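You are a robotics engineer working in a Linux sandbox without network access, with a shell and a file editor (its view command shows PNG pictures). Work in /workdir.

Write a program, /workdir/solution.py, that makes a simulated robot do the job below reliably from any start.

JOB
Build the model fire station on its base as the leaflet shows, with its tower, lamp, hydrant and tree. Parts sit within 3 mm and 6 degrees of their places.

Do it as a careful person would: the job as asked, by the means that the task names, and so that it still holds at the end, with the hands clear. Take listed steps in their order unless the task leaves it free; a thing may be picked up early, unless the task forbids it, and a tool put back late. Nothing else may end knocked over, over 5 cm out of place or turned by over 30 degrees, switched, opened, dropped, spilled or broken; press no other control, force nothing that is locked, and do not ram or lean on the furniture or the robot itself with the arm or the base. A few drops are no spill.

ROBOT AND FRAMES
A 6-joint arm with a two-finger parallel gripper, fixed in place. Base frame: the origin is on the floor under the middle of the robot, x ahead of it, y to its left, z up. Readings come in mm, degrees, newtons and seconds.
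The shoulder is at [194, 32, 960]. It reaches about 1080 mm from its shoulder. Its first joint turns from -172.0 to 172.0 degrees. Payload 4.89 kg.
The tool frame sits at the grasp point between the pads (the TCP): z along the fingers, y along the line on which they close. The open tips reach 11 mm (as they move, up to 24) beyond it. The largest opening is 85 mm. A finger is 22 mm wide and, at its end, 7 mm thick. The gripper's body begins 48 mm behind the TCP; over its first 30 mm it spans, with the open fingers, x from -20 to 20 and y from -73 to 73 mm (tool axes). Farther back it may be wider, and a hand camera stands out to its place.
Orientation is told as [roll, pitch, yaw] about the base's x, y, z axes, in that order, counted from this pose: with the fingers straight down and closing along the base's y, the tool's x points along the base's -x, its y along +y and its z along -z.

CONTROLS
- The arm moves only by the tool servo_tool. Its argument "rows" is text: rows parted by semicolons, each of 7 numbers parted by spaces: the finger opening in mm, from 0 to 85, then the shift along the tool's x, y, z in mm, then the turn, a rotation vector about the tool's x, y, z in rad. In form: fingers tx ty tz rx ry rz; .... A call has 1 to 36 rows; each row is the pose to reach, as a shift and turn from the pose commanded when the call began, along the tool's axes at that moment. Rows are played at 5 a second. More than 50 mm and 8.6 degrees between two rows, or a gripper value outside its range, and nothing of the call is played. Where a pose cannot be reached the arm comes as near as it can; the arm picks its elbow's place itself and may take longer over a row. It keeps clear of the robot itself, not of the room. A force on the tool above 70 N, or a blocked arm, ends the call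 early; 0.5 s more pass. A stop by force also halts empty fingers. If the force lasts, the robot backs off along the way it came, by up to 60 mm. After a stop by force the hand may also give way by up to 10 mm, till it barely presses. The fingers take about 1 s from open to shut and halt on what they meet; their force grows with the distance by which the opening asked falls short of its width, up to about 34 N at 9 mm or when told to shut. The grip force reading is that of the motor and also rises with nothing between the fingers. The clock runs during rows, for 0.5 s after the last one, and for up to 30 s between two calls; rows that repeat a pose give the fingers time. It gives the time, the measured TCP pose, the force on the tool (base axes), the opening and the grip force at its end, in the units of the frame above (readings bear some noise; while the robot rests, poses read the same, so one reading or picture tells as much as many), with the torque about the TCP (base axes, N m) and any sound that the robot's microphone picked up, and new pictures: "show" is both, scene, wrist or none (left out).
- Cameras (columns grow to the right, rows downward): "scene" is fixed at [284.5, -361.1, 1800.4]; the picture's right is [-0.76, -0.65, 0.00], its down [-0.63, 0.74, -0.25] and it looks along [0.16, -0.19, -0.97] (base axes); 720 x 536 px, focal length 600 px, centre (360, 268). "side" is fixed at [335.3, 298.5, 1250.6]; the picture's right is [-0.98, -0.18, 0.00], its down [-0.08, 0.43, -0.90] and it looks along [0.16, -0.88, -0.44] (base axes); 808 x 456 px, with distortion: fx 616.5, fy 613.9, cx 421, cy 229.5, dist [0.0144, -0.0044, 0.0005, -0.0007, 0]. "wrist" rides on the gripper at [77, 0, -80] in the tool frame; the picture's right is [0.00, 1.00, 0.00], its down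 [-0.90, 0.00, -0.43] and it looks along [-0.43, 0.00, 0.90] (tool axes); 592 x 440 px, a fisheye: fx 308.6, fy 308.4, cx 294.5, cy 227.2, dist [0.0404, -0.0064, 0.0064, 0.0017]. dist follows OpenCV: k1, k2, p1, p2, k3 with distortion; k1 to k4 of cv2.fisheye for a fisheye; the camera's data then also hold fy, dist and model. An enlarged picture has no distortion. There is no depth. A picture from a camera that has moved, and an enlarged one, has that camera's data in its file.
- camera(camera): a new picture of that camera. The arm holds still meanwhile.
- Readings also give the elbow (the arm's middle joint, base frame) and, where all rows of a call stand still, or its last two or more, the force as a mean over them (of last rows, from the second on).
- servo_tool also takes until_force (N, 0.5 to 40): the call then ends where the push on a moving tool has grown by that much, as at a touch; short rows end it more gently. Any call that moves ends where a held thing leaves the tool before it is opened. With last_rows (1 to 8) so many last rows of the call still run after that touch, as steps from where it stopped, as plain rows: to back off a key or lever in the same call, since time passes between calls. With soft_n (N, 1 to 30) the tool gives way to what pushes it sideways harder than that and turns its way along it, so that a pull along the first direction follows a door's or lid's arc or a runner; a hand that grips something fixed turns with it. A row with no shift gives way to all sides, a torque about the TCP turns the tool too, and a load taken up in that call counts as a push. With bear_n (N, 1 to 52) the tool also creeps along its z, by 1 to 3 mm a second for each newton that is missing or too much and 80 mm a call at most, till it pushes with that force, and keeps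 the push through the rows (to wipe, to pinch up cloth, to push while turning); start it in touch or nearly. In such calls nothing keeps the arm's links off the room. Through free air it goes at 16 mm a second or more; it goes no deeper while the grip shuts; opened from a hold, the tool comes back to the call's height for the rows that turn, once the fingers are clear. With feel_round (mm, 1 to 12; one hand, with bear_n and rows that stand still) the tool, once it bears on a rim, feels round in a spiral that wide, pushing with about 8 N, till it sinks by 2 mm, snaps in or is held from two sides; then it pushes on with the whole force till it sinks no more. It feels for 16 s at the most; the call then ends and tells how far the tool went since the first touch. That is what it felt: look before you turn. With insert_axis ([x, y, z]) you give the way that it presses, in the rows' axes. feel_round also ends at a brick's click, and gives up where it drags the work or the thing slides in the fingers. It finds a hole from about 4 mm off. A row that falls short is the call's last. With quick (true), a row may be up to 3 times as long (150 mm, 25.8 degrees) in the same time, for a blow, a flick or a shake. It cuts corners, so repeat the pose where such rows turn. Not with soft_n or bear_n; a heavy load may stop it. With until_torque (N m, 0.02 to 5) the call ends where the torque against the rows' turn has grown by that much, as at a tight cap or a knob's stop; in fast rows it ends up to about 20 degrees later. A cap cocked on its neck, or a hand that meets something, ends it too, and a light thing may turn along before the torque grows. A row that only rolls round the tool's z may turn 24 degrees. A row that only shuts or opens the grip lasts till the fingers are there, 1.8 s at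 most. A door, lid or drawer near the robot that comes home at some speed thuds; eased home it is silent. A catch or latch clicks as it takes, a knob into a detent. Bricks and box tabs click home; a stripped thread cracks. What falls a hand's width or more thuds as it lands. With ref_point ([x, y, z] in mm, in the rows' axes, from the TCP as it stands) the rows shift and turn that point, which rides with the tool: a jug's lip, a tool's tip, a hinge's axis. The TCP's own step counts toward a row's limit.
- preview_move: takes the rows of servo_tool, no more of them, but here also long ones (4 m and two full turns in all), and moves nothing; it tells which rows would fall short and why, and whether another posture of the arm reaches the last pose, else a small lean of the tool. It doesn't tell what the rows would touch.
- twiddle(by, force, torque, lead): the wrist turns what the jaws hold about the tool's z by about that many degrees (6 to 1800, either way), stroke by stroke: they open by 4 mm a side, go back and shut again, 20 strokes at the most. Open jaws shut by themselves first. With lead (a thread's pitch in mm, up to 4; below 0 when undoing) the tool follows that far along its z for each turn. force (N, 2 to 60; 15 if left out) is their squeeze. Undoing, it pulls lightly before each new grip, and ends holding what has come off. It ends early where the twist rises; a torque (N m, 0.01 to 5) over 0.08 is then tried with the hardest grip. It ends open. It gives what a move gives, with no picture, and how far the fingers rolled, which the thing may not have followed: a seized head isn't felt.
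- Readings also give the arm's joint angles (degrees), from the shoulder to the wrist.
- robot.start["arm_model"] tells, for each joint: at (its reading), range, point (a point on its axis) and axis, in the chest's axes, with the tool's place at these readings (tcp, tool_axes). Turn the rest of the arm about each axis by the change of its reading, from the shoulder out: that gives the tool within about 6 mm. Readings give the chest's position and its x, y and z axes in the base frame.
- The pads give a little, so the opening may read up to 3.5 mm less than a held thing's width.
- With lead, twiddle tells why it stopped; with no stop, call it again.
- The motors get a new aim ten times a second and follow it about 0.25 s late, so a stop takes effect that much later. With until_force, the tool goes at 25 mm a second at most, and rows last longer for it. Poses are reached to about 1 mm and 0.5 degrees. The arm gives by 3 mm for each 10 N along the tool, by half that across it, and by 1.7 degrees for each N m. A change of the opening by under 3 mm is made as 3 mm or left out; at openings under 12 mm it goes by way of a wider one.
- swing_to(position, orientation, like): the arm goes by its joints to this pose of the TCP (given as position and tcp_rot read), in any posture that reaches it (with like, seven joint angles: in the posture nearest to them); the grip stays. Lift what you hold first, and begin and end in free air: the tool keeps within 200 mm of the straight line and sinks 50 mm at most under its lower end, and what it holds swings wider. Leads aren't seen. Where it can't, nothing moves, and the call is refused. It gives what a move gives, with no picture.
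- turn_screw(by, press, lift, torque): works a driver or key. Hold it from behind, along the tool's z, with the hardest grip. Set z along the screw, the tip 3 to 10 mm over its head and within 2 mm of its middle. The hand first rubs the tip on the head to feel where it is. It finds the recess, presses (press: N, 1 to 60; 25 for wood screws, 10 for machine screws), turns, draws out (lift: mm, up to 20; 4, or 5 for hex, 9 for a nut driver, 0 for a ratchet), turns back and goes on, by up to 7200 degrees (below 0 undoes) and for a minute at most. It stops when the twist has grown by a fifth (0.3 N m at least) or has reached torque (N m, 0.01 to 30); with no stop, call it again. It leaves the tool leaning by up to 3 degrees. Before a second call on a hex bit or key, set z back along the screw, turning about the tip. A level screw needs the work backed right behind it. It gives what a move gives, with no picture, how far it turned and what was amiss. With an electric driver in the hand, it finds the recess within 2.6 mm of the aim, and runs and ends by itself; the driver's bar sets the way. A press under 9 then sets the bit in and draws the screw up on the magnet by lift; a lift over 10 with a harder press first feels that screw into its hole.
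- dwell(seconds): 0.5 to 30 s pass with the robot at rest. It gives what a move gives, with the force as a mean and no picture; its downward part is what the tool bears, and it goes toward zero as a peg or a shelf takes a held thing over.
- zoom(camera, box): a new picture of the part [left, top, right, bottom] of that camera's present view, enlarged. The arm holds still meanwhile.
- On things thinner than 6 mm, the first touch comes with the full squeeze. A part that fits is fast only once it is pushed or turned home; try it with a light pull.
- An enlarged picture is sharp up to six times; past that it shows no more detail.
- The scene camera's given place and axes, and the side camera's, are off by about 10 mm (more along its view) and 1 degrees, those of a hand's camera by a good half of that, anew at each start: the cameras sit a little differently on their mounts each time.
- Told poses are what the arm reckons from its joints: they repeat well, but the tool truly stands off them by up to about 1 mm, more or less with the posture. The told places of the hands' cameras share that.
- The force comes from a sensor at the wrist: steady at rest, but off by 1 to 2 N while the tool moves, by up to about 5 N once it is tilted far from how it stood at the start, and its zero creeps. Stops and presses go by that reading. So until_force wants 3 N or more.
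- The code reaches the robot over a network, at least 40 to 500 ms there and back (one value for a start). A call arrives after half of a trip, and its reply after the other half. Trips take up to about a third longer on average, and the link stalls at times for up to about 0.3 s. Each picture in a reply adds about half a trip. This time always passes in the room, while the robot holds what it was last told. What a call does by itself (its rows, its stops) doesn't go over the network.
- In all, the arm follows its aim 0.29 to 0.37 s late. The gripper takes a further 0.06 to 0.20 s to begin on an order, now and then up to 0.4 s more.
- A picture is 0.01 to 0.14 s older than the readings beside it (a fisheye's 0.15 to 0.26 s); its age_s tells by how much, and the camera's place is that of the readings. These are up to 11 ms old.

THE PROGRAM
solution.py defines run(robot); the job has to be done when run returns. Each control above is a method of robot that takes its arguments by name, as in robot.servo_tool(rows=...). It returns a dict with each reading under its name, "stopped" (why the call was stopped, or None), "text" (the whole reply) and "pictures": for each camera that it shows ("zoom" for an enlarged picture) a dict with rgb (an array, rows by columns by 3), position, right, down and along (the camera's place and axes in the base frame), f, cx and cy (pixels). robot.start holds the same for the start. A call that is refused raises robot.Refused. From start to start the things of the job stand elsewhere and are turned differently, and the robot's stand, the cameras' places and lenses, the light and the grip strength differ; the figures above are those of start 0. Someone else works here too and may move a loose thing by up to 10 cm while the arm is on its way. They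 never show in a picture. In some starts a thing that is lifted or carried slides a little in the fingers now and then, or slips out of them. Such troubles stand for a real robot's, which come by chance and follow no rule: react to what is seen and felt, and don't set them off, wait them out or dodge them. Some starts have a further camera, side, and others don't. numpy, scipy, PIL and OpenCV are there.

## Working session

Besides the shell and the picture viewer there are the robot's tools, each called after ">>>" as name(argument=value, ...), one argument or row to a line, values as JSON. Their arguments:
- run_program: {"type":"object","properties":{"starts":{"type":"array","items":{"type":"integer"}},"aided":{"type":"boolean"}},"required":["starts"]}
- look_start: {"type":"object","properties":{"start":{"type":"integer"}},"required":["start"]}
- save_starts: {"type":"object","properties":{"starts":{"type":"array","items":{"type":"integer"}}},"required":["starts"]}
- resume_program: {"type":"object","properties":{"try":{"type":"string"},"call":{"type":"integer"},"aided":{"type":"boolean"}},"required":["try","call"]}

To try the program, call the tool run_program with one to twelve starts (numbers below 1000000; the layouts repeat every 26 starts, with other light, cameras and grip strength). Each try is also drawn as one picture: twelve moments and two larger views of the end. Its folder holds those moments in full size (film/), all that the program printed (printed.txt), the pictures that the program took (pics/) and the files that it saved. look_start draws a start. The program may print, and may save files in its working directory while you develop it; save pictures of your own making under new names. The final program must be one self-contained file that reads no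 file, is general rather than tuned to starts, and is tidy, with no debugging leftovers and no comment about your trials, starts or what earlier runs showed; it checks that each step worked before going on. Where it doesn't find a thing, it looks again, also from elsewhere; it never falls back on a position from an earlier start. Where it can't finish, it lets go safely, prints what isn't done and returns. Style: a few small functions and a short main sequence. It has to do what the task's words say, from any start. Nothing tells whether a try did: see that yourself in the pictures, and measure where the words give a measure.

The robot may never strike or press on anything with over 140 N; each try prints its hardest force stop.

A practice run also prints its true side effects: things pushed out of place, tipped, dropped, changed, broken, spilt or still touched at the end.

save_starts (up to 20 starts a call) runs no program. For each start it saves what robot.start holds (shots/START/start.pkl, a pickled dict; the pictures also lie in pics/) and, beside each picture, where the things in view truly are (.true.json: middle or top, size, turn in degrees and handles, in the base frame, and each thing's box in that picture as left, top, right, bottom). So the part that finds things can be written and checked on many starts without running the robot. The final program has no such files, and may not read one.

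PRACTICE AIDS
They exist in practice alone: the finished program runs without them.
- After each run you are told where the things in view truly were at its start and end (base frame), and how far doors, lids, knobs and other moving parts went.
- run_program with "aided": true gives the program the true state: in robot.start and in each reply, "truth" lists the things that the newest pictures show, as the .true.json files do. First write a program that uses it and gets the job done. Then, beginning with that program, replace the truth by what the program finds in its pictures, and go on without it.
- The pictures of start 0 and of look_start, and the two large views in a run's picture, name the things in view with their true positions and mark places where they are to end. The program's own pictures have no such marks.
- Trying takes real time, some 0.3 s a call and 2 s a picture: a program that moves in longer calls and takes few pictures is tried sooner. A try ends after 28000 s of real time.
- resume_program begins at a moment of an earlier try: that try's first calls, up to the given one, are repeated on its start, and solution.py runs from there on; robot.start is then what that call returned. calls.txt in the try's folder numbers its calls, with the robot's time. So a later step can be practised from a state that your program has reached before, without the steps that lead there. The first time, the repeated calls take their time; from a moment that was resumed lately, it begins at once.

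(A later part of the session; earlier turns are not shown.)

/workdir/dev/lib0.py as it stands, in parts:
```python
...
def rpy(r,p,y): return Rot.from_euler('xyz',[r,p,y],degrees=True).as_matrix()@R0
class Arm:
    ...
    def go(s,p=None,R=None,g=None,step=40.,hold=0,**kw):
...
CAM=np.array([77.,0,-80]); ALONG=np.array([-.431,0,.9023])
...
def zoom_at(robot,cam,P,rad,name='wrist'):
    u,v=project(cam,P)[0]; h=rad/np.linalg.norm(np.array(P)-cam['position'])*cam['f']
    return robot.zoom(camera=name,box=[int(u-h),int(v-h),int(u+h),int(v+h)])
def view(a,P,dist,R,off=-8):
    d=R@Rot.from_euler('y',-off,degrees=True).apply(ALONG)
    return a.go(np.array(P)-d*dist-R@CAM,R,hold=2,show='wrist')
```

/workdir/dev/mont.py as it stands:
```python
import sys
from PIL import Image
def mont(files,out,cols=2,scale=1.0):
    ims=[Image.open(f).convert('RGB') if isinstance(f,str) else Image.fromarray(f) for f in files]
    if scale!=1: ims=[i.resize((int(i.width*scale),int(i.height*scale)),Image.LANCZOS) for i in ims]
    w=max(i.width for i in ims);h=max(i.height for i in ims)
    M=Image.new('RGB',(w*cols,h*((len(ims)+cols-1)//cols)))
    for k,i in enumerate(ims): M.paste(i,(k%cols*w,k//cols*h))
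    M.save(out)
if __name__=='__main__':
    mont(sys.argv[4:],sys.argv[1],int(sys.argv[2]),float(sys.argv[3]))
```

>>> run_program(
  starts=[1],
)

```text
start 1: the program crashed; ended at 140 s after 71 calls; force stops 0; side effects: none; picture: runs/006_start1/film.png
truly, at the start (base frame, mm): diorama base middle [547.0, -497.0, 803.0], turned -90.0 degrees; long brick wall middle [619.0, -252.0, 790.0], turned -90.0 degrees; short brick wall middle [544.0, -297.0, 790.0], turned -90.0 degrees; short brick wall middle [544.0, -197.0, 790.0], turned -90.0 degrees; red bay door middle [467.0, -297.0, 774.0], turned -90.0 degrees; red bay door middle [467.0, -197.0, 774.0], turned -90.0 degrees; name wall middle [394.0, -432.0, 764.0], turned -90.0 degrees; station roof middle [644.0, -822.0, 761.0], turned 118.0 degrees; hose tower middle [328.0, -530.0, 803.0], turned -176.0 degrees; belfry middle [342.0, -825.0, 767.0], turned -22.0 degrees; green spire middle [454.0, -688.0, 765.0], turned -132.0 degrees; street lamp middle [364.0, -277.0, 782.0], turned 146.0 degrees; hydrant middle [306.0, -596.0, 749.0], turned 58.0 degrees; model tree middle [364.0, -643.0, 783.0], turned 55.0 degrees; black work board middle [489.0, -497.0, 749.0], turned -90.0 degrees; leaflet middle [796.0, -455.0, 873.0], turned -92.0 degrees
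truly, at the end (base frame, mm): diorama base middle [547.0, -497.0, 803.0], turned -90.0 degrees; long brick wall middle [619.0, -252.0, 790.0], turned -90.0 degrees; short brick wall middle [544.0, -297.0, 790.0], turned -90.0 degrees; short brick wall middle [544.0, -197.0, 790.0], turned -90.0 degrees; red bay door middle [467.0, -297.0, 774.0], turned -90.0 degrees; red bay door middle [467.0, -197.0, 774.0], turned -90.0 degrees; name wall middle [394.0, -432.0, 764.0], turned -90.0 degrees; station roof middle [644.0, -822.0, 761.0], turned 118.0 degrees; hose tower middle [328.0, -530.0, 803.0], turned -176.0 degrees; belfry middle [342.0, -825.0, 767.0], turned -22.0 degrees; green spire middle [454.0, -688.0, 765.0], turned -132.0 degrees; street lamp middle [364.0, -277.0, 782.0], turned 146.0 degrees; hydrant middle [306.0, -596.0, 749.0], turned 58.0 degrees; model tree middle [364.0, -643.0, 783.0], turned 55.0 degrees; black work board middle [489.0, -497.0, 749.0], turned -90.0 degrees
37.5] None
spire_w 71.6 [453.9, -598.8, 914.2] [-0.1, -25.2, -89.9] [ 454.  -598.9  914.2] None
spire 72.1 [453.9, -598.8, 914.2] [-0.1, -25.2, -89.9] [ 454.  -598.9  914.2] None
spire_w 74.1 [451.8, -689.2, 919.9] [0.3, 5.0, -149.9] [ 451.6 -689.4  919.5] None
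spire 74.7 [451.8, -689.2, 919.9] [0.3, 5.0, -149.9] [ 451.6 -689.4  919.5] None
belfry_w 76.7 [341.7, -735.8, 916.4] [-0.1, -25.3, -89.9] [ 342.  -735.9  916.2] None
belfry 77.3 [341.7, -735.8, 916.4] [-0.1, -25.3, -89.9] [ 342.  -735.9  916.2] None
belfry_w 79.4 [339.8, -826.8, 921.5] [0.0, 5.1, -150.0] [ 339.6 -826.4  921.5] None
belfry 79.9 [339.8, -826.8, 921.5] [0.0, 5.1, -150.0] [ 339.6 -826.4  921.5] None
roof_w 81.9 [644.2, -733.0, 910.5] [0.0, -25.0, -90.2] [ 644.  -732.9  910.2] None
roof 82.5 [644.2, -733.0, 910.5] [0.0, -25.0, -90.2] [ 644.  -732.9  910.2] None
roof_w 83.8 [643.0, -759.7, 912.1] [3.7, -16.3, -108.9] [ 641.6 -823.4  915.5] None
roof 84.4 [643.0, -759.7, 912.1] [3.7, -16.3, -108.9] [ 641.6 -823.4  915.5] None
g85 87.3 [289.5, -617.9, 969.1] [-17.0, -13.8, -46.3] [ 450. -500. 1000.] None
85.2 0.1
g60 89.0 [289.5, -617.9, 969.1] [-17.0, -13.8, -46.3] [ 450. -500. 1000.] None
60.4 0.1
g40 90.4 [289.5, -617.9, 969.1] [-17.0, -13.8, -46.3] [ 450. -500. 1000.] None
40.4 0.0
g20 91.9 [289.4, -617.9, 969.1] [-17.0, -13.8, -46.3] [ 450. -500. 1000.] None
20.4 0.1
g6 93.4 [289.5, -617.9, 969.1] [-17.0, -13.8, -46.3] [ 450. -500. 1000.] None
6.4 0.1
g0 94.9 [289.4, -617.9, 969.1] [-17.0, -13.8, -46.3] [ 450. -500. 1000.] None
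0.0 17.2
side 95.5 [289.4, -617.9, 969.1] [-17.0, -13.8, -46.3] [ 450. -500. 1000.] None
Traceback (most recent call last):
  File "solution.py", line 58, in run
    keep('sidez',zoom_at(robot,r['pictures']['side'],a.p+[0,0,80],160,'side'),a.last)
                 ~~~~~~~^^^^^^^^^^^^^^^^^^^^^^^^^^^^^^^^^^^^^^^^^^^^^^^^^^^^^
  File "solution.py", line 34, in zoom_at
    return robot.zoom(camera=name,box=[int(u-h),int(v-h),int(u+h),int(v+h)])
           ~~~~~~~~~~^^^^^^^^^^^^^^^^^^^^^^^^^^^^^^^^^^^^^^^^^^^^^^^^^^^^^^^
Refused: -33 is not a number from 0 to 456
```

```bash
cd /workdir; cat runs/006_start1/printed.txt | awk 'NR%2==1' | cut -c1-150; df -h . | tail -1
```

```text
base 1.8 [625.0, -497.7, 976.9] [0.0, 20.2, -0.2] [ 624.7 -497.   976.6] None
base 3.8 [532.9, -497.2, 962.5] [0.1, -10.1, -0.3] [ 532.9 -497.   963. ] None
base 6.8 [547.3, -483.6, 972.4] [0.0, 0.3, 89.9] [ 547.  -483.2  972.5] None
base 8.9 [578.2, -466.0, 987.6] [-0.1, 10.2, 45.1] [ 578.2 -465.8  987.3] None
base 11.6 [556.7, -507.4, 973.0] [-0.1, 0.1, -44.8] [ 556.8 -506.8  972.5] None
base 13.9 [546.8, -511.2, 972.8] [-0.1, 0.2, -89.9] [ 547.  -510.8  972.5] None
base 16.1 [547.2, -593.1, 979.3] [0.1, 24.9, -89.9] [ 547.  -592.6  979. ] None
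base 18.2 [515.7, -528.3, 987.7] [0.0, 10.0, -134.9] [ 515.8 -528.2  987.3] None
base 20.5 [502.8, -497.6, 987.8] [-0.1, 10.0, -179.9] [ 502.9 -497.   987.3] None
long_w 24.2 [557.1, -252.6, 952.5] [0.1, -15.0, -0.1] [ 557.2 -252.   952.4] None
long_w 27.6 [679.6, -242.0, 952.2] [0.2, -15.1, -170.1] [ 679.9 -241.3  952.4] None
short_w 31.3 [481.9, -197.2, 952.1] [0.1, -15.2, 0.0] [ 482.2 -197.   952.4] None
short_w 34.9 [605.1, -186.6, 951.8] [-0.1, -15.3, -169.7] [ 604.9 -186.3  952.4] None
door_w 38.2 [405.6, -197.1, 936.8] [-0.2, -15.1, -0.2] [ 405.2 -197.   936.4] None
door_w 41.8 [528.2, -186.6, 936.1] [0.3, -15.2, -170.2] [ 527.9 -186.3  936.4] None
name_w 45.4 [332.4, -432.7, 926.0] [0.3, -15.1, -0.3] [ 332.2 -432.   926.4] None
name_w 49.2 [454.8, -421.8, 926.3] [0.2, -15.2, -169.8] [ 454.9 -421.3  926.4] None
tower_w 51.9 [328.0, -441.5, 952.2] [0.1, -25.2, -90.3] [ 328.  -440.9  952.2] None
tower_w 54.4 [325.1, -531.5, 957.4] [-0.1, 5.1, -150.1] [ 325.6 -531.4  957.5] None
lamp_w 56.8 [363.8, -188.3, 931.0] [-0.1, -25.1, -90.0] [ 364.  -187.9  931.2] None
lamp_w 59.4 [361.3, -279.1, 936.3] [-0.2, 5.0, -150.1] [ 361.6 -278.4  936.5] None
hyd_w 61.9 [305.6, -507.3, 898.5] [0.2, -25.0, -90.0] [ 306.  -506.9  898.2] None
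hyd_w 64.5 [303.2, -597.5, 903.1] [-0.1, 4.9, -150.0] [ 303.6 -597.4  903.5] None
tree_w 66.9 [363.8, -554.5, 932.1] [0.0, -25.0, -89.9] [ 364.  -553.9  932.2] None
tree_w 69.3 [361.5, -644.7, 937.5] [0.0, 4.9, -150.1] [ 361.6 -644.4  937.5] None
spire_w 71.6 [453.9, -598.8, 914.2] [-0.1, -25.2, -89.9] [ 454.  -598.9  914.2] None
spire_w 74.1 [451.8, -689.2, 919.9] [0.3, 5.0, -149.9] [ 451.6 -689.4  919.5] None
belfry_w 76.7 [341.7, -735.8, 916.4] [-0.1, -25.3, -89.9] [ 342.  -735.9  916.2] None
belfry_w 79.4 [339.8, -826.8, 921.5] [0.0, 5.1, -150.0] [ 339.6 -826.4  921.5] None
roof_w 81.9 [644.2, -733.0, 910.5] [0.0, -25.0, -90.2] [ 644.  -732.9  910.2] None
roof_w 83.8 [643.0, -759.7, 912.1] [3.7, -16.3, -108.9] [ 641.6 -823.4  915.5] None
g85 87.3 [289.5, -617.9, 969.1] [-17.0, -13.8, -46.3] [ 450. -500. 1000.] None
g60 89.0 [289.5, -617.9, 969.1] [-17.0, -13.8, -46.3] [ 450. -500. 1000.] None
g40 90.4 [289.5, -617.9, 969.1] [-17.0, -13.8, -46.3] [ 450. -500. 1000.] None
g20 91.9 [289.4, -617.9, 969.1] [-17.0, -13.8, -46.3] [ 450. -500. 1000.] None
g6 93.4 [289.5, -617.9, 969.1] [-17.0, -13.8, -46.3] [ 450. -500. 1000.] None
g0 94.9 [289.4, -617.9, 969.1] [-17.0, -13.8, -46.3] [ 450. -500. 1000.] None
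side 95.5 [289.4, -617.9, 969.1] [-17.0, -13.8, -46.3] [ 450. -500. 1000.] None
  File "<frozen runpy>", line 203, in _run_module_as_main
  File "solution.py", line 58, in run
                 ~~~~~~~^^^^^^^^^^^^^^^^^^^^^^^^^^^^^^^^^^^^^^^^^^^^^^^^^^^^^
    return robot.zoom(camera=name,box=[int(u-h),int(v-h),int(u+h),int(v+h)])
           ~~~~~~~~~~~~^^
/dev/vda        252G  1.6G   80G   2% /
```

```bash
cd /workdir && cat dev/lib0.py > solution.py && cat >> solution.py <<'E'
import time
def run(robot):
    a=Arm(robot); out=[]; t0=time.time()
    def keep(tag,r,pose):
        p=dict(list(r['pictures'].values())[0]); p['tag']=tag; p['tcp']=pose['position']; p['rot']=pose['tcp_rot']; p['q']=pose['joint angles']; p['cmd']=(a.p.copy(),a.R.copy()); out.append(p)
    a.go([400,-300,960],rpy(0,0,-90))
    for g in (85,60,40,20,6,0):
        r=a.go(g=g,hold=5,show='wrist'); keep('g%d'%g,r,r); print(r['grip_width'],r['grasp_force'])
    r=robot.camera(camera='side'); keep('side',r,a.last)
    for g in (0,20,40,60,85):
        a.go(g=g,hold=5)
        keep('sidez%d'%g,zoom_at(robot,r['pictures']['side'],a.p+[0,0,70],110,'side'),a.last)
    a.go(R=rpy(0,0,6),hold=2)
    keep('sidez',zoom_at(robot,r['pictures']['side'],a.p+[0,0,70],120,'side'),a.last)
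    pickle.dump(out,open('grip.pkl','wb'))
    r=a.go([644,-733,960],rpy(0,-25,-90)); print(r['text'])
    r=a.go([644,-733,910],rpy(0,-25,-90)); print(r['text'])
    d=a.R.T@([641.6,-823.4,915.5]-a.p); rv=Rot.from_matrix(a.R.T@rpy(0,5,-150)).as_rotvec()
    r=robot.preview_move(rows='85 '+' '.join('%.4f'%v for v in np.r_[d,rv])); print(r)
    r=a.go([641.6,-823.4,915.5],rpy(0,5,-150)); print(r['text'])
    r=robot.servo_tool(rows='85 0 0 0 0 0 0'); print(r['text'])
    r=robot.preview_move(rows='85 100 0 0 0 0 0'); print(r)
E
P=runs/006_start1/pics; ls $P/*zoom.png | tr '\n' ' '; python3 dev/mont.py dev/v.png 4 0.8 $(ls $P/*zoom.png | sed -n '10,21p');  python3 dev/mont.py dev/v2.png 4 0.8 $(ls $P/*zoom.png | sed -n '22,31p')  $(ls $P/*zoom.png | sed -n '1p;7p')
```

```text
runs/006_start1/pics/002_zoom.png runs/006_start1/pics/004_zoom.png runs/006_start1/pics/007_zoom.png runs/006_start1/pics/010_zoom.png runs/006_start1/pics/012_zoom.png runs/006_start1/pics/015_zoom.png runs/006_start1/pics/017_zoom.png runs/006_start1/pics/020_zoom.png runs/006_start1/pics/022_zoom.png runs/006_start1/pics/025_zoom.png runs/006_start1/pics/028_zoom.png runs/006_start1/pics/031_zoom.png runs/006_start1/pics/034_zoom.png runs/006_start1/pics/037_zoom.png runs/006_start1/pics/040_zoom.png runs/006_start1/pics/043_zoom.png runs/006_start1/pics/046_zoom.png runs/006_start1/pics/048_zoom.png runs/006_start1/pics/051_zoom.png runs/006_start1/pics/053_zoom.png runs/006_start1/pics/056_zoom.png runs/006_start1/pics/058_zoom.png runs/006_start1/pics/061_zoom.png runs/006_start1/pics/063_zoom.png runs/006_start1/pics/066_zoom.png runs/006_start1/pics/068_zoom.png runs/006_start1/pics/071_zoom.png runs/006_start1/pics/073_zoom.png runs/006_start1/pics/076_zoom.png runs/006_start1/pics/078_zoom.png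 runs/006_start1/pics/080_zoom.png 
```

>>> run_program(
  starts=[1],
  aided=true,
)

```text
start 1: the program ran to its end; ended at 44 s after 26 calls; force stops 0; side effects: none; picture: runs/007_start1/film.png
truly, at the start (base frame, mm): diorama base middle [547.0, -497.0, 803.0], turned -90.0 degrees; long brick wall middle [619.0, -252.0, 790.0], turned -90.0 degrees; short brick wall middle [544.0, -297.0, 790.0], turned -90.0 degrees; short brick wall middle [544.0, -197.0, 790.0], turned -90.0 degrees; red bay door middle [467.0, -297.0, 774.0], turned -90.0 degrees; red bay door middle [467.0, -197.0, 774.0], turned -90.0 degrees; name wall middle [394.0, -432.0, 764.0], turned -90.0 degrees; station roof middle [644.0, -822.0, 761.0], turned 118.0 degrees; hose tower middle [328.0, -530.0, 803.0], turned -176.0 degrees; belfry middle [342.0, -825.0, 767.0], turned -22.0 degrees; green spire middle [454.0, -688.0, 765.0], turned -132.0 degrees; street lamp middle [364.0, -277.0, 782.0], turned 146.0 degrees; hydrant middle [306.0, -596.0, 749.0], turned 58.0 degrees; model tree middle [364.0, -643.0, 783.0], turned 55.0 degrees; black work board middle [489.0, -497.0, 749.0], turned -90.0 degrees; leaflet middle [796.0, -455.0, 873.0], turned -92.0 degrees
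truly, at the end (base frame, mm): diorama base middle [547.0, -497.0, 803.0], turned -90.0 degrees; long brick wall middle [619.0, -252.0, 790.0], turned -90.0 degrees; short brick wall middle [544.0, -297.0, 790.0], turned -90.0 degrees; short brick wall middle [544.0, -197.0, 790.0], turned -90.0 degrees; red bay door middle [467.0, -297.0, 774.0], turned -90.0 degrees; red bay door middle [467.0, -197.0, 774.0], turned -90.0 degrees; name wall middle [394.0, -432.0, 764.0], turned -90.0 degrees; station roof middle [644.0, -822.0, 761.0], turned 118.0 degrees; hose tower middle [328.0, -530.0, 803.0], turned -176.0 degrees; belfry middle [342.0, -825.0, 767.0], turned -22.0 degrees; green spire middle [454.0, -688.0, 765.0], turned -132.0 degrees; street lamp middle [364.0, -277.0, 782.0], turned 146.0 degrees; hydrant middle [306.0, -596.0, 749.0], turned 58.0 degrees; model tree middle [364.0, -643.0, 783.0], turned 55.0 degrees; leaflet middle [796.0, -455.0, 873.0], turned -92.0 degrees; black work board middle [489.0, -497.0, 749.0], turned -90.0 degrees
 -220.0]
chest position: [-0.1, 0.1, 960.1]
chest axes: [[1.0, 0.0, 0.0], [0.0, 1.0, 0.0], [0.0, 0.0, 1.0]]
{'stopped': None, 'text': 'every row is in reach', 'every row is in reach': '', 'truth': [{'name': 'diorama base', 'centre': [547.0, -497.0, 803.0], 'size': [256.0, 164.0, 110.0], 'yaw': -90.0, 'tilt': 0, 'foot_top_z': [748.0, 857.0]}, {'name': 'long brick wall', 'centre': [619.0, -252.0, 790.0], 'size': [126.0, 6.0, 84.0], 'yaw': -90.0, 'tilt': 0, 'foot_top_z': [748.0, 832.0]}, {'name': 'short brick wall', 'centre': [544.0, -297.0, 790.0], 'size': [63.0, 6.0, 84.0], 'yaw': -90.0, 'tilt': 0, 'foot_top_z': [748.0, 832.0]}, {'name': 'short brick wall', 'centre': [544.0, -197.0, 790.0], 'size': [63.0, 6.0, 84.0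], 'yaw': -90.0, 'tilt': 0, 'foot_top_z': [748.0, 832.0]}, {'name': 'red bay door', 'centre': [467.0, -297.0, 774.0], 'size': [56.0, 6.0, 52.0], 'yaw': -90.0, 'tilt': 0, 'foot_top_z': [748.0, 800.0]}, {'name': 'red bay door', 'centre': [467.0, -197.0, 774.0], 'size': [56.0, 6.0, 52.0], 'yaw': -90.0, 'tilt': 0, 'foot_top_z': [748.0, 800.0]}, {'name': 'name wall', 'centre': [394.0, -432.0, 764.0], 'size': [126.0, 6.0, 32.0], 'yaw': -90.0, 'tilt': 0, 'foot_top_z': [748.0, 780.0]}, {'name': 'station roof', 'centre': [644.0, -822.0, 761.0], 'size': [162.0, 99.0, 26.0], 'yaw': 118.0, 'tilt': 0, 'foot_top_z': [748.0, 774.0]}, {'name': 'hose tower', 'centre': [328.0, -530.0, 803.0], 'size': [38.0, 38.0, 111.0], 'yaw': -176.0, 'tilt': 0, 'foot_top_z': [748.0, 859.0]}, {'name': 'belfry', 'centre': [342.0, -825.0, 767.0], 'size': [34.0, 34.0, 38.0], 'yaw': -22.0, 'tilt': 0, 'foot_top_z': [748.0, 786.0]}, {'name': 'green spire', 'centre': [454.0, -688.0, 765.0], 'size': [40.0, 40.0, 35.0], 'yaw': -132.0, 'tilt': 0, 'foot_top_z': [748.0, 783.0]}, {'name': 'street lamp', 'centre': [364.0, -277.0, 782.0], 'size': [17.0, 17.0, 68.0], 'yaw': 146.0, 'tilt': 0, 'foot_top_z': [748.0, 816.0]}, {'name': 'hydrant', 'centre': [306.0, -596.0, 749.0], 'size': [13.0, 13.0, 18.0], 'yaw': 58.0, 'tilt': 0, 'foot_top_z': [740.0, 758.0]}, {'name': 'model tree', 'centre': [364.0, -643.0, 783.0], 'size': [36.0, 34.0, 70.0], 'yaw': 55.0, 'tilt': 0, 'foot_top_z': [748.0, 818.0]}, {'name': 'leaflet', 'centre': [796.0, -455.0, 873.0], 'size': [420.0, 193.0, 265.0], 'yaw': -92.0, 'tilt': 0, 'foot_top_z': [740.0, 1005.0]}, {'name': 'black work board', 'centre': [489.0, -497.0, 749.0], 'size': [880.0, 340.0, 19.0], 'yaw': -90.0, 'tilt': 0, 'foot_top_z': [740.0, 759.0]}], 'pictures': {}}
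```

View /workdir/dev/v.png

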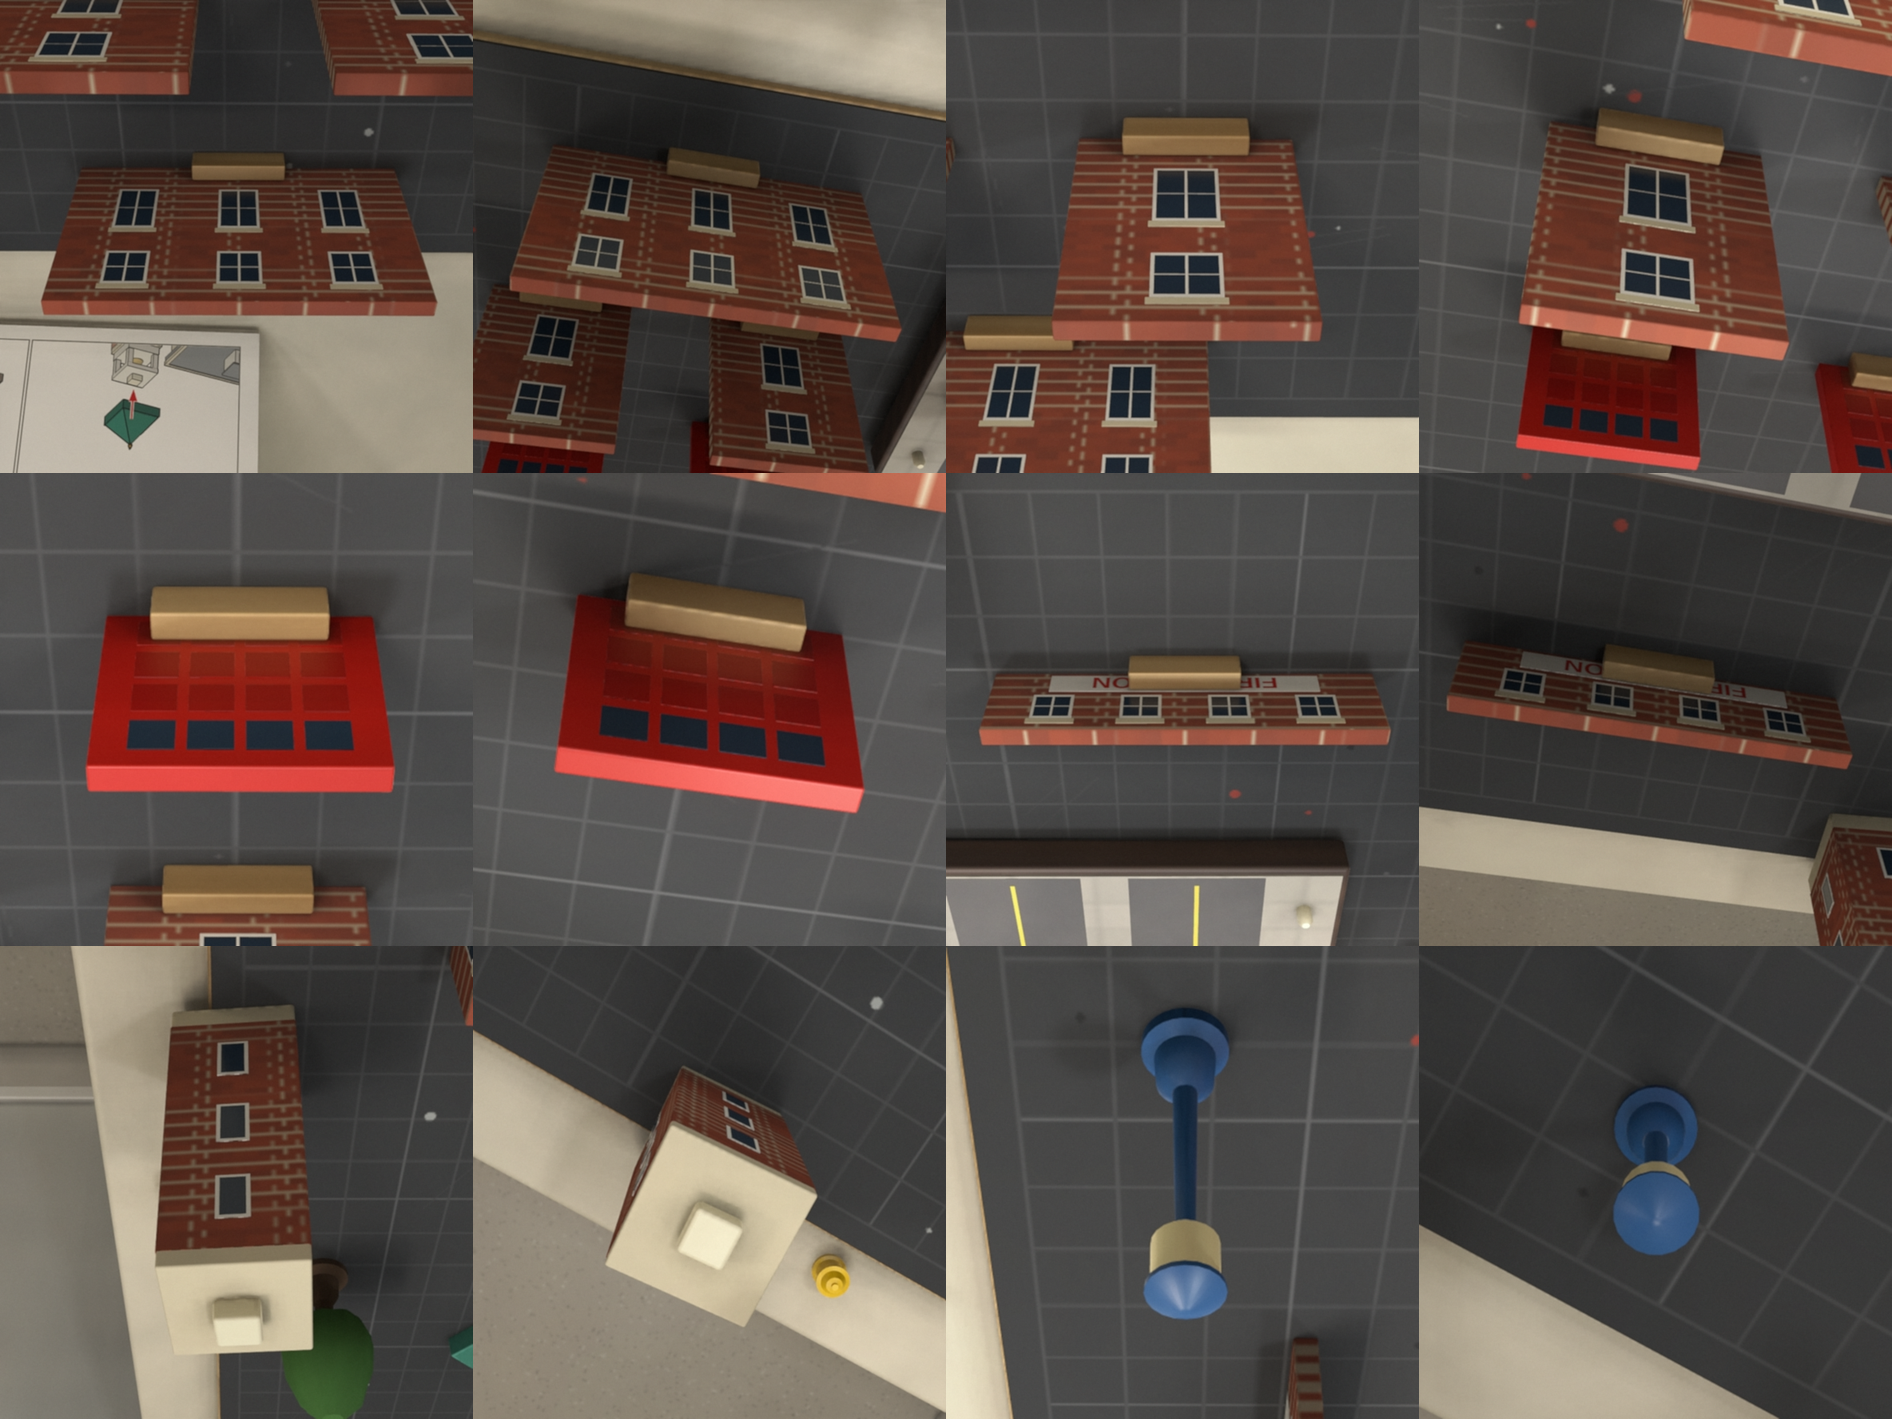

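View /workdir/dev/v2.png

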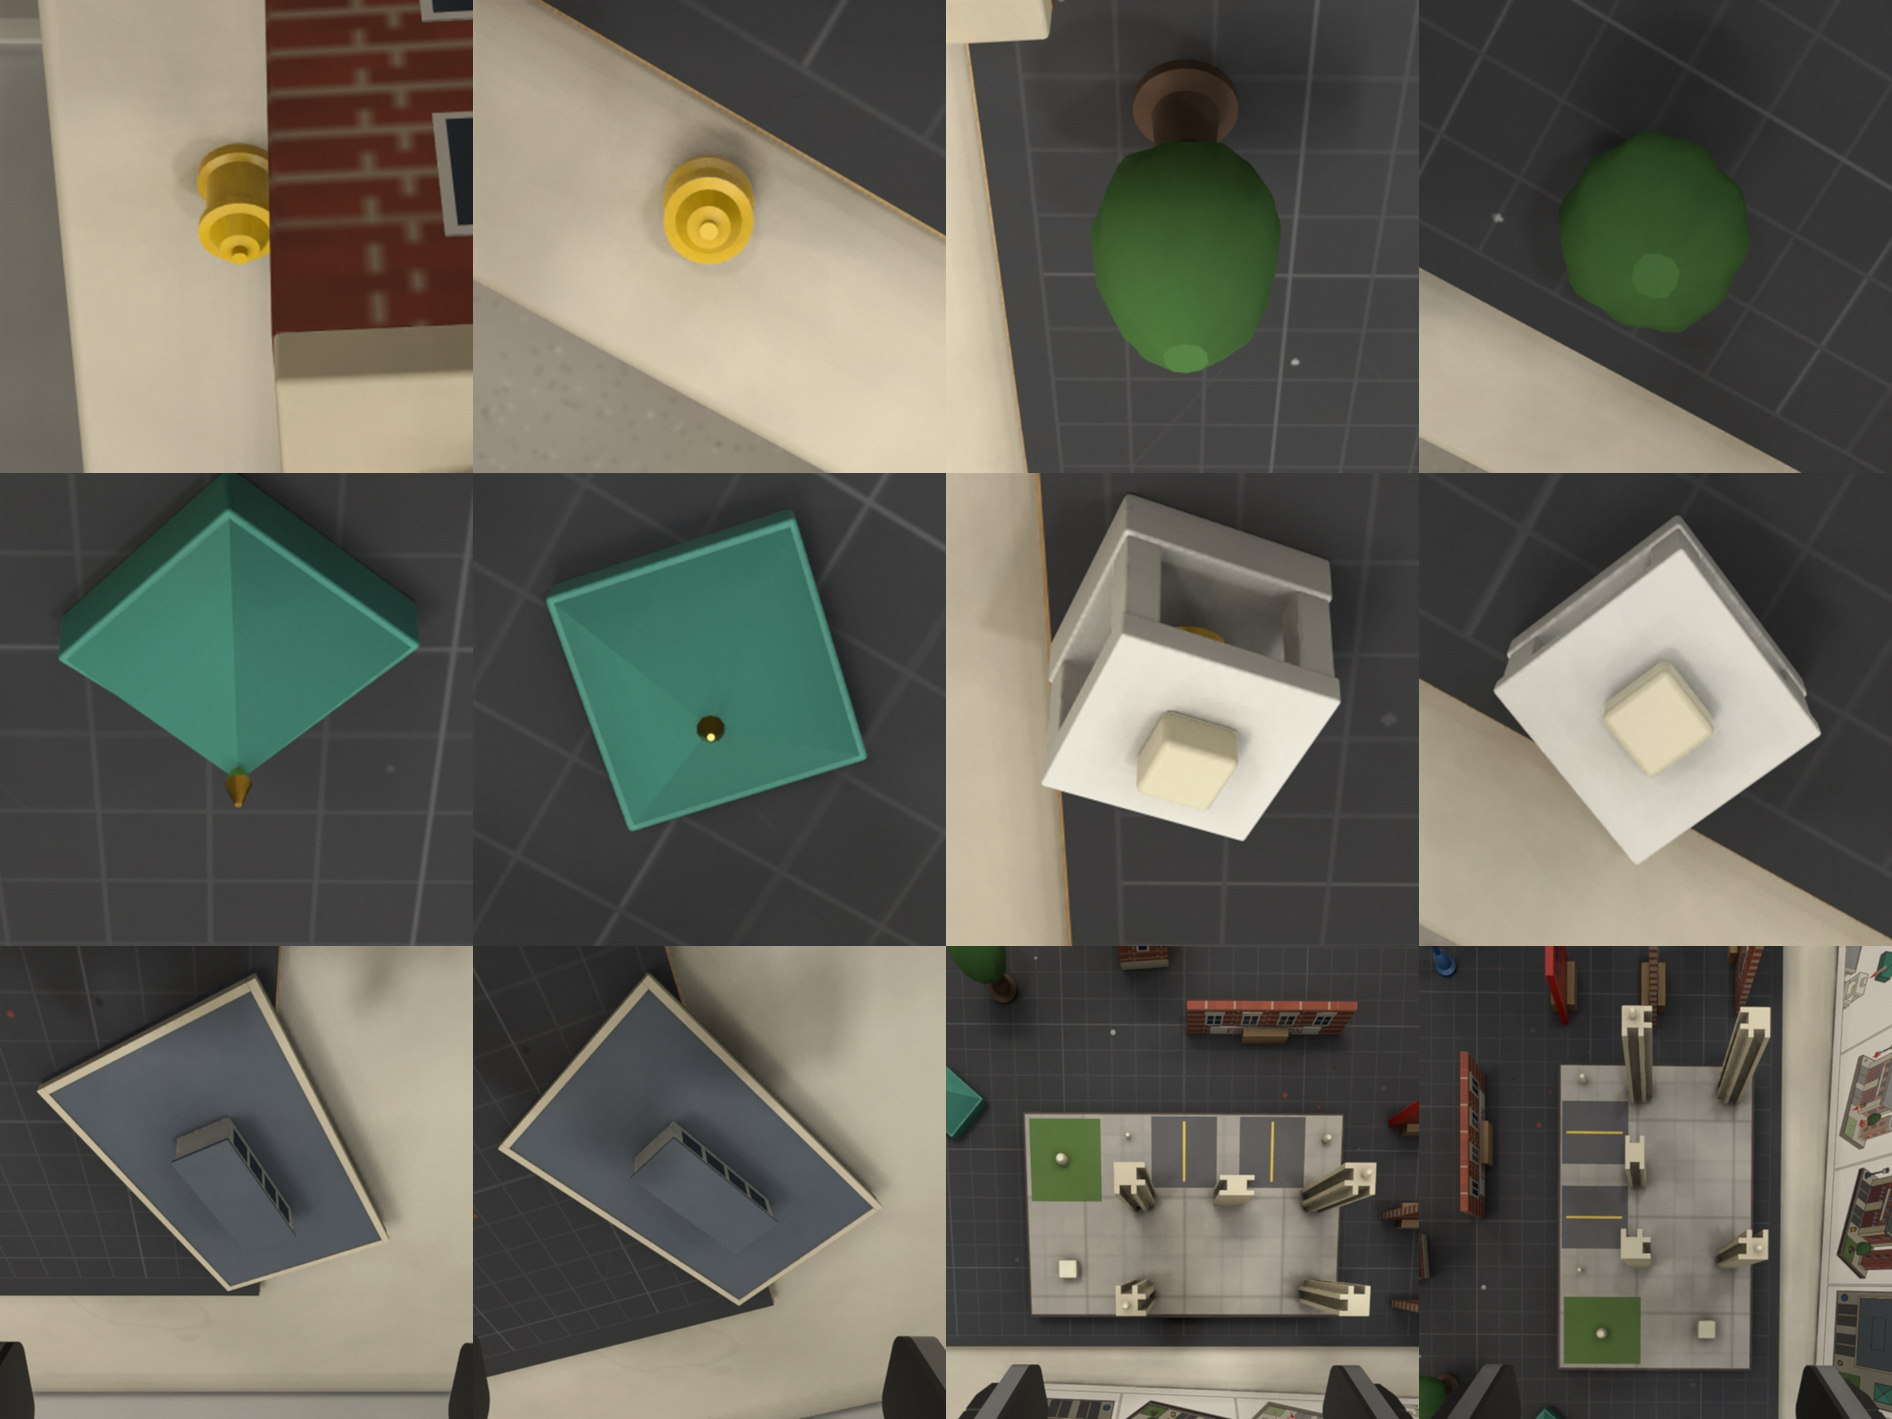

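```bash
cd /workdir; grep -v '^chest\|^ft_\|^grasp\|^grip' runs/007_start1/printed.txt | cut -c1-420; python3 - <<'E'
import pickle,sys; sys.path.insert(0,'dev')
from mont import mont
from PIL import Image
L=pickle.load(open('runs/007_start1/grip.pkl','rb'))
print([(l['tag'],l['rgb'].shape) for l in L])
import cv2
ims=[]
for l in L:
    if l['tag'] in('g85','g40','g6','sidez0','sidez40','sidez85','sidez'):
        im=l['rgb']; s=440/im.shape[0]; ims.append(cv2.resize(im,None,fx=s,fy=s,interpolation=cv2.INTER_AREA))
mont(ims,'dev/v.png',4,0.8)
E
```

```text
85.2 0.1
60.4 0.0
40.4 0.1
20.4 0.0
6.4 0.0
0.0 16.9
clock: 39.1
position: [643.5, -733.1, 959.7]
tcp_rot: [0.0, -24.8, -90.1]
joint angles: [-56.2, 59.3, 0.0, 35.6, 115.9, 103.5, 31.3]
elbow: [269.1, -299.9, 1177.1]
joints allow a turn about the tool's z of: [140.0, -200.0]
clock: 40.3
position: [643.3, -733.1, 910.4]
tcp_rot: [0.1, -25.0, -90.0]
joint angles: [-56.2, 60.7, 0.0, 40.3, 122.2, 103.5, 31.2]
elbow: [271.7, -304.0, 1168.1]
joints allow a turn about the tool's z of: [140.0, -200.0]
{'stopped': None, 'text': 'would fall short: row 1 (row 1: joint 3 at its end (1 is at the shoulder); short by 64.0 mm and 47.0 degrees; no clear posture reaches the last pose from here)', 'would fall short': 'row 1 (row 1: joint 3 at its end (1 is at the shoulder); short by 64.0 mm and 47.0 degrees; no clear posture reaches the last pose from here)', 'truth': [{'name': 'diorama base', 'centre': [547.0, -497.0, 803.0
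clock: 42.2
position: [642.4, -759.9, 911.6]
tcp_rot: [3.6, -16.4, -108.9]
joint angles: [-58.0, 77.2, 0.0, 3.0, 93.6, 100.3, 49.2]
elbow: [286.1, -347.9, 1053.9]
out of reach, approached as far as the arm can: row 3 (row 3: joint 3 at its end (1 is at the shoulder); short by 4.0 mm and 2.0 degrees)
joints allow a turn about the tool's z of: [120.0, -220.0]
clock: 43.3
position: [642.6, -759.9, 911.8]
tcp_rot: [3.7, -16.5, -108.9]
mean force: [-0.22, -0.16, 0.63]
joint angles: [-57.9, 77.2, 0.0, 3.0, 93.7, 100.3, 49.2]
elbow: [286.1, -347.9, 1053.9]
joints allow a turn about the tool's z of: [120.0, -220.0]
{'stopped': None, 'text': 'every row is in reach', 'every row is in reach': '', 'truth': [{'name': 'diorama base', 'centre': [547.0, -497.0, 803.0], 'size': [256.0, 164.0, 110.0], 'yaw': -90.0, 'tilt': 0, 'foot_top_z': [748.0, 857.0]}, {'name': 'long brick wall', 'centre': [619.0, -252.0, 790.0], 'size': [126.0, 6.0, 84.0], 'yaw': -90.0, 'tilt': 0, 'foot_top_z': [748.0, 832.0]}, {'name': 'short brick wall', 'centre':
[('g85', (440, 592, 3)), ('g60', (440, 592, 3)), ('g40', (440, 592, 3)), ('g20', (440, 592, 3)), ('g6', (440, 592, 3)), ('g0', (440, 592, 3)), ('side', (456, 808, 3)), ('sidez0', (455, 808, 3)), ('sidez20', (455, 808, 3)), ('sidez40', (455, 808, 3)), ('sidez60', (455, 808, 3)), ('sidez85', (455, 808, 3)), ('sidez', (455, 808, 3))]
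```

View /workdir/dev/v.png

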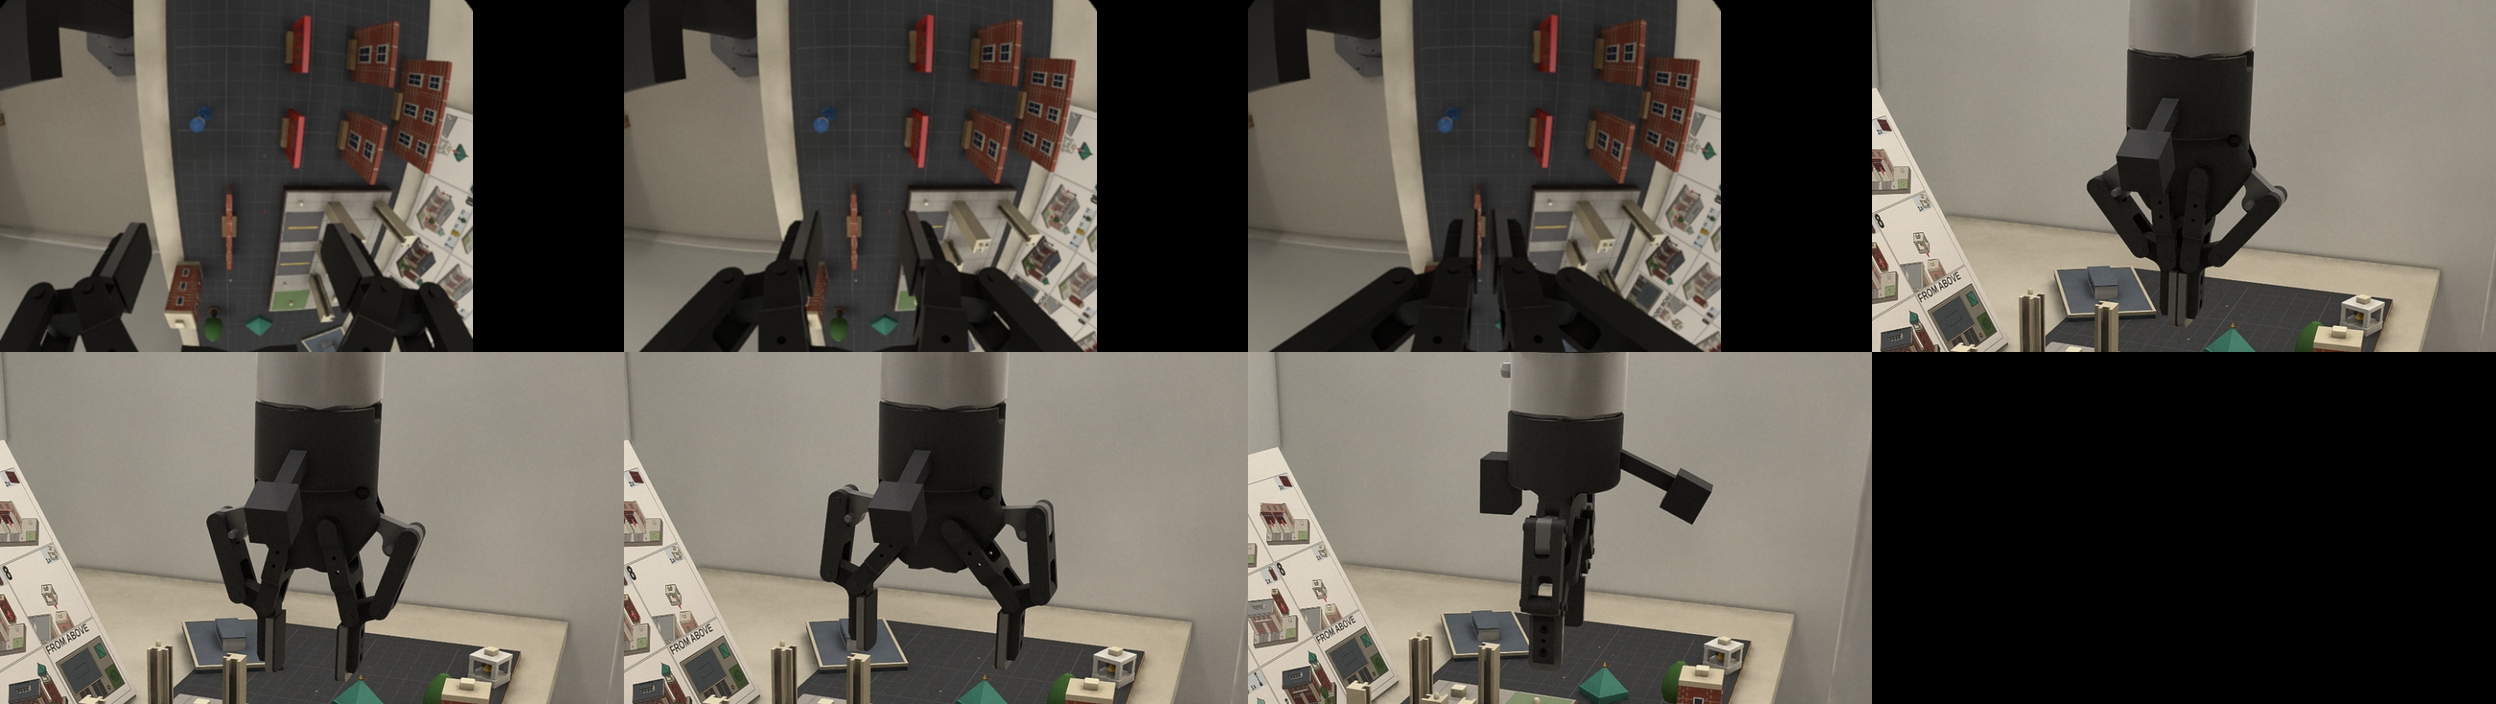

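```bash
cd /workdir && cat > dev/util.py <<'E'
import json,glob,cv2,numpy as np,pickle,sys
from scipy.spatial.transform import Rotation as Rot
from mont import mont
def load(path):
    c=json.load(open(path.replace('.png','.json')))
    c={k:(np.array(v,float) if isinstance(v,list) else v) for k,v in c.items()}
    c['rgb']=cv2.imread(path)[:,:,::-1].copy(); c['path']=path
    return c
def camT(c):
    T=np.eye(4); T[:3,:3]=Rot.from_matrix(np.c_[c['right'],c['down'],c['along']]).as_matrix(); T[:3,3]=c['position']; return T
def se3(x):
    T=np.eye(4); T[:3,:3]=Rot.from_rotvec(x[3:6]).as_matrix(); T[:3,3]=x[:3]; return T
def proj(c,T,P):
    Q=(np.atleast_2d(P)-T[:3,3])@T[:3,:3]
    return Q[:,:2]/Q[:,2:]*c['f']+[c['cx'],c['cy']]
E
cat > dev/ba.py <<'E'
from util import *
from scipy.optimize import least_squares
Z=[load(p) for p in sorted(glob.glob('../runs/006_start1/pics/*zoom.png'))]
print([(z['f'],z['cx'],z['cy']) for z in Z[:2]])
B=Z[:9]
s=cv2.SIFT_create(contrastThreshold=0.02)
F=[s.detectAndCompute(cv2.cvtColor(z['rgb'],cv2.COLOR_RGB2GRAY),None) for z in B]
M=[]
def ray(c,T,uv,off):
    d=np.c_[(uv+off-[c['cx'],c['cy']])/c['f'],np.ones(len(uv))]; d/=np.linalg.norm(d,axis=1)[:,None]; return d@T[:3,:3].T
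for i in range(9):
  for j in range(i):
    m=[a for a,b in cv2.BFMatcher().knnMatch(F[i][1],F[j][1],k=2) if a.distance<.7*b.distance]
    a=np.array([F[i][0][x.queryIdx].pt for x in m]); b=np.array([F[j][0][x.trainIdx].pt for x in m])
    k=(a[:,1]<510)&(b[:,1]<510)
    M.append([i,j,a[k],b[k]])
def res(x,off=0.25):
    out=[]
    for i,j,a,b in M:
        Ti,Tj=camT(B[i])@se3(x),camT(B[j])@se3(x)
        n=np.cross(ray(B[i],Ti,a,off),ray(B[j],Tj,b,off)); n/=np.linalg.norm(n,axis=1)[:,None]
        out.append(n@(Ti[:3,3]-Tj[:3,3]))
    return np.concatenate(out)
x=np.zeros(6)
for sc in (3,1,.3):
    x=least_squares(res,x,loss='cauchy',f_scale=sc,x_scale=[1,1,1,.003,.003,.003]).x
    r=res(x); print(x[:3].round(2),np.degrees(x[3:]).round(3),len(r),np.median(abs(r)),(abs(r)<1).mean())
np.save('he1.npy',x)
k=0
for i,j,a,b in M:
    q=r[k:k+len(a)];k+=len(a);q=q[abs(q)<1.5]; print((i,j,len(q),round(float(np.median(q)),2)),end=' ')
E
cd dev && python3 ba.py
```

```text
[(473.9, 297.1, 440.3), (473.9, 297.1, 440.3)]
[-0.58 -1.23 30.46] [0.408 0.168 0.009] 3832 0.8090122740095849 0.5733298538622129
[-1.52  2.47  3.16] [ 0.004  0.35  -0.13 ] 3832 0.31210983165674977 0.7147703549060542
[-1.68  3.11 -0.23] [-0.013  0.385 -0.171] 3832 0.2910216090501758 0.7134655532359081
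(1, 0, 16, 0.37) (2, 0, 76, 0.01) (2, 1, 21, 0.23) (3, 0, 98, 0.14) (3, 1, 36, 0.19) (3, 2, 104, 0.09) (4, 0, 47, 0.17) (4, 1, 59, -0.03) (4, 2, 88, -0.05) (4, 3, 80, -0.23) (5, 0, 57, 0.03) (5, 1, 28, 0.26) (5, 2, 68, 0.07) (5, 3, 91, -0.04) (5, 4, 104, 0.27) (6, 0, 68, 0.16) (6, 1, 24, 0.13) (6, 2, 163, 0.14) (6, 3, 71, 0.01) (6, 4, 84, -0.22) (6, 5, 57, -0.07) (7, 0, 68, 0.12) (7, 1, 24, 0.21) (7, 2, 116, 0.06) (7, 3, 116, 0.02) (7, 4, 113, -0.02) (7, 5, 122, 0.01) (7, 6, 150, -0.1) (8, 0, 73, 0.34) (8, 1, 27, 0.09) (8, 2, 79, 0.1) (8, 3, 70, -0.09) (8, 4, 59, -0.15) (8, 5, 75, 0.0) (8, 6, 88, -0.15) (8, 7, 204, -0.06) 
```

```bash
cd /workdir && cat dev/lib0.py > solution.py && cat >> solution.py <<'E'
def run(robot):
    a=Arm(robot); out=[]
    def keep(tag,r):
        p=dict(list(r['pictures'].values())[0]); p['tag']=tag; out.append(p)
    W=lambda x,y,z: np.array([547+y,-497-x,748+z])
    pts={'FL':W(-105,-9,98),'FR':W(35,-9,98),'BL':W(-105,62,98),'BR':W(35,62,98),'M':W(-35,-9,65),'sq':W(92,42,20),'tree':W(97,-45,20),'hyd':W(45,-63,20),'lamp':W(-115,-62,20)}
    for yaw,pit,tg,names in [(0,-20,W(-35,20,90),['FL','FR','BL','BR','M']),(-90,15,W(-35,25,100),['FL','FR','BL','BR','M']),(-150,-10,W(-35,25,100),['FL','FR','BL','BR','M']),(60,-10,W(-35,25,100),['FL','FR','BL','BR','M']),(60,-30,W(70,-10,50),['sq','tree','hyd']),(0,-35,W(-35,-60,80),['lamp','hyd','tree'])]:
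        a.go(a.p*[1,1,0]+[0,0,980])
        r=view(a,tg,215 if tg[2]>830 else 270,rpy(0,pit,yaw),off=-10)
        for n in names:
            try: keep(n,zoom_at(robot,r['pictures']['wrist'],pts[n],32))
            except robot.Refused as e: print(n,e)
    for n,p,rad,yaw,pit,d in [('lamp',[364,-277,782],42,0,-45,220),('hyd',[306,-596,749],30,0,-45,220),('tree',[364,-643,783],45,10,-45,220),('spire',[454,-688,765],35,30,-35,260),('belfry',[342,-825,767],35,-20,-45,220),('tower',[328,-530,803],65,-10,-45,240),('roof',[644,-822,761],90,-20,-35,330)]:
        a.go(a.p*[1,1,0]+[0,0,980]); R=rpy(0,pit,yaw); dd=R@Rot.from_euler('y',5,degrees=True).apply(ALONG); q=np.array(p)-dd*d-R@CAM; print(n,q)
        a.go([q[0],q[1],980],R)
        r=view(a,np.array(p,float),d,R,off=-5); keep('p_'+n,zoom_at(robot,r['pictures']['wrist'],p,rad))
        assert np.linalg.norm(a.p-r['position'])<3, r['text']
    pickle.dump(out,open('s2.pkl','wb'))
E
```

```text
(no output)
```

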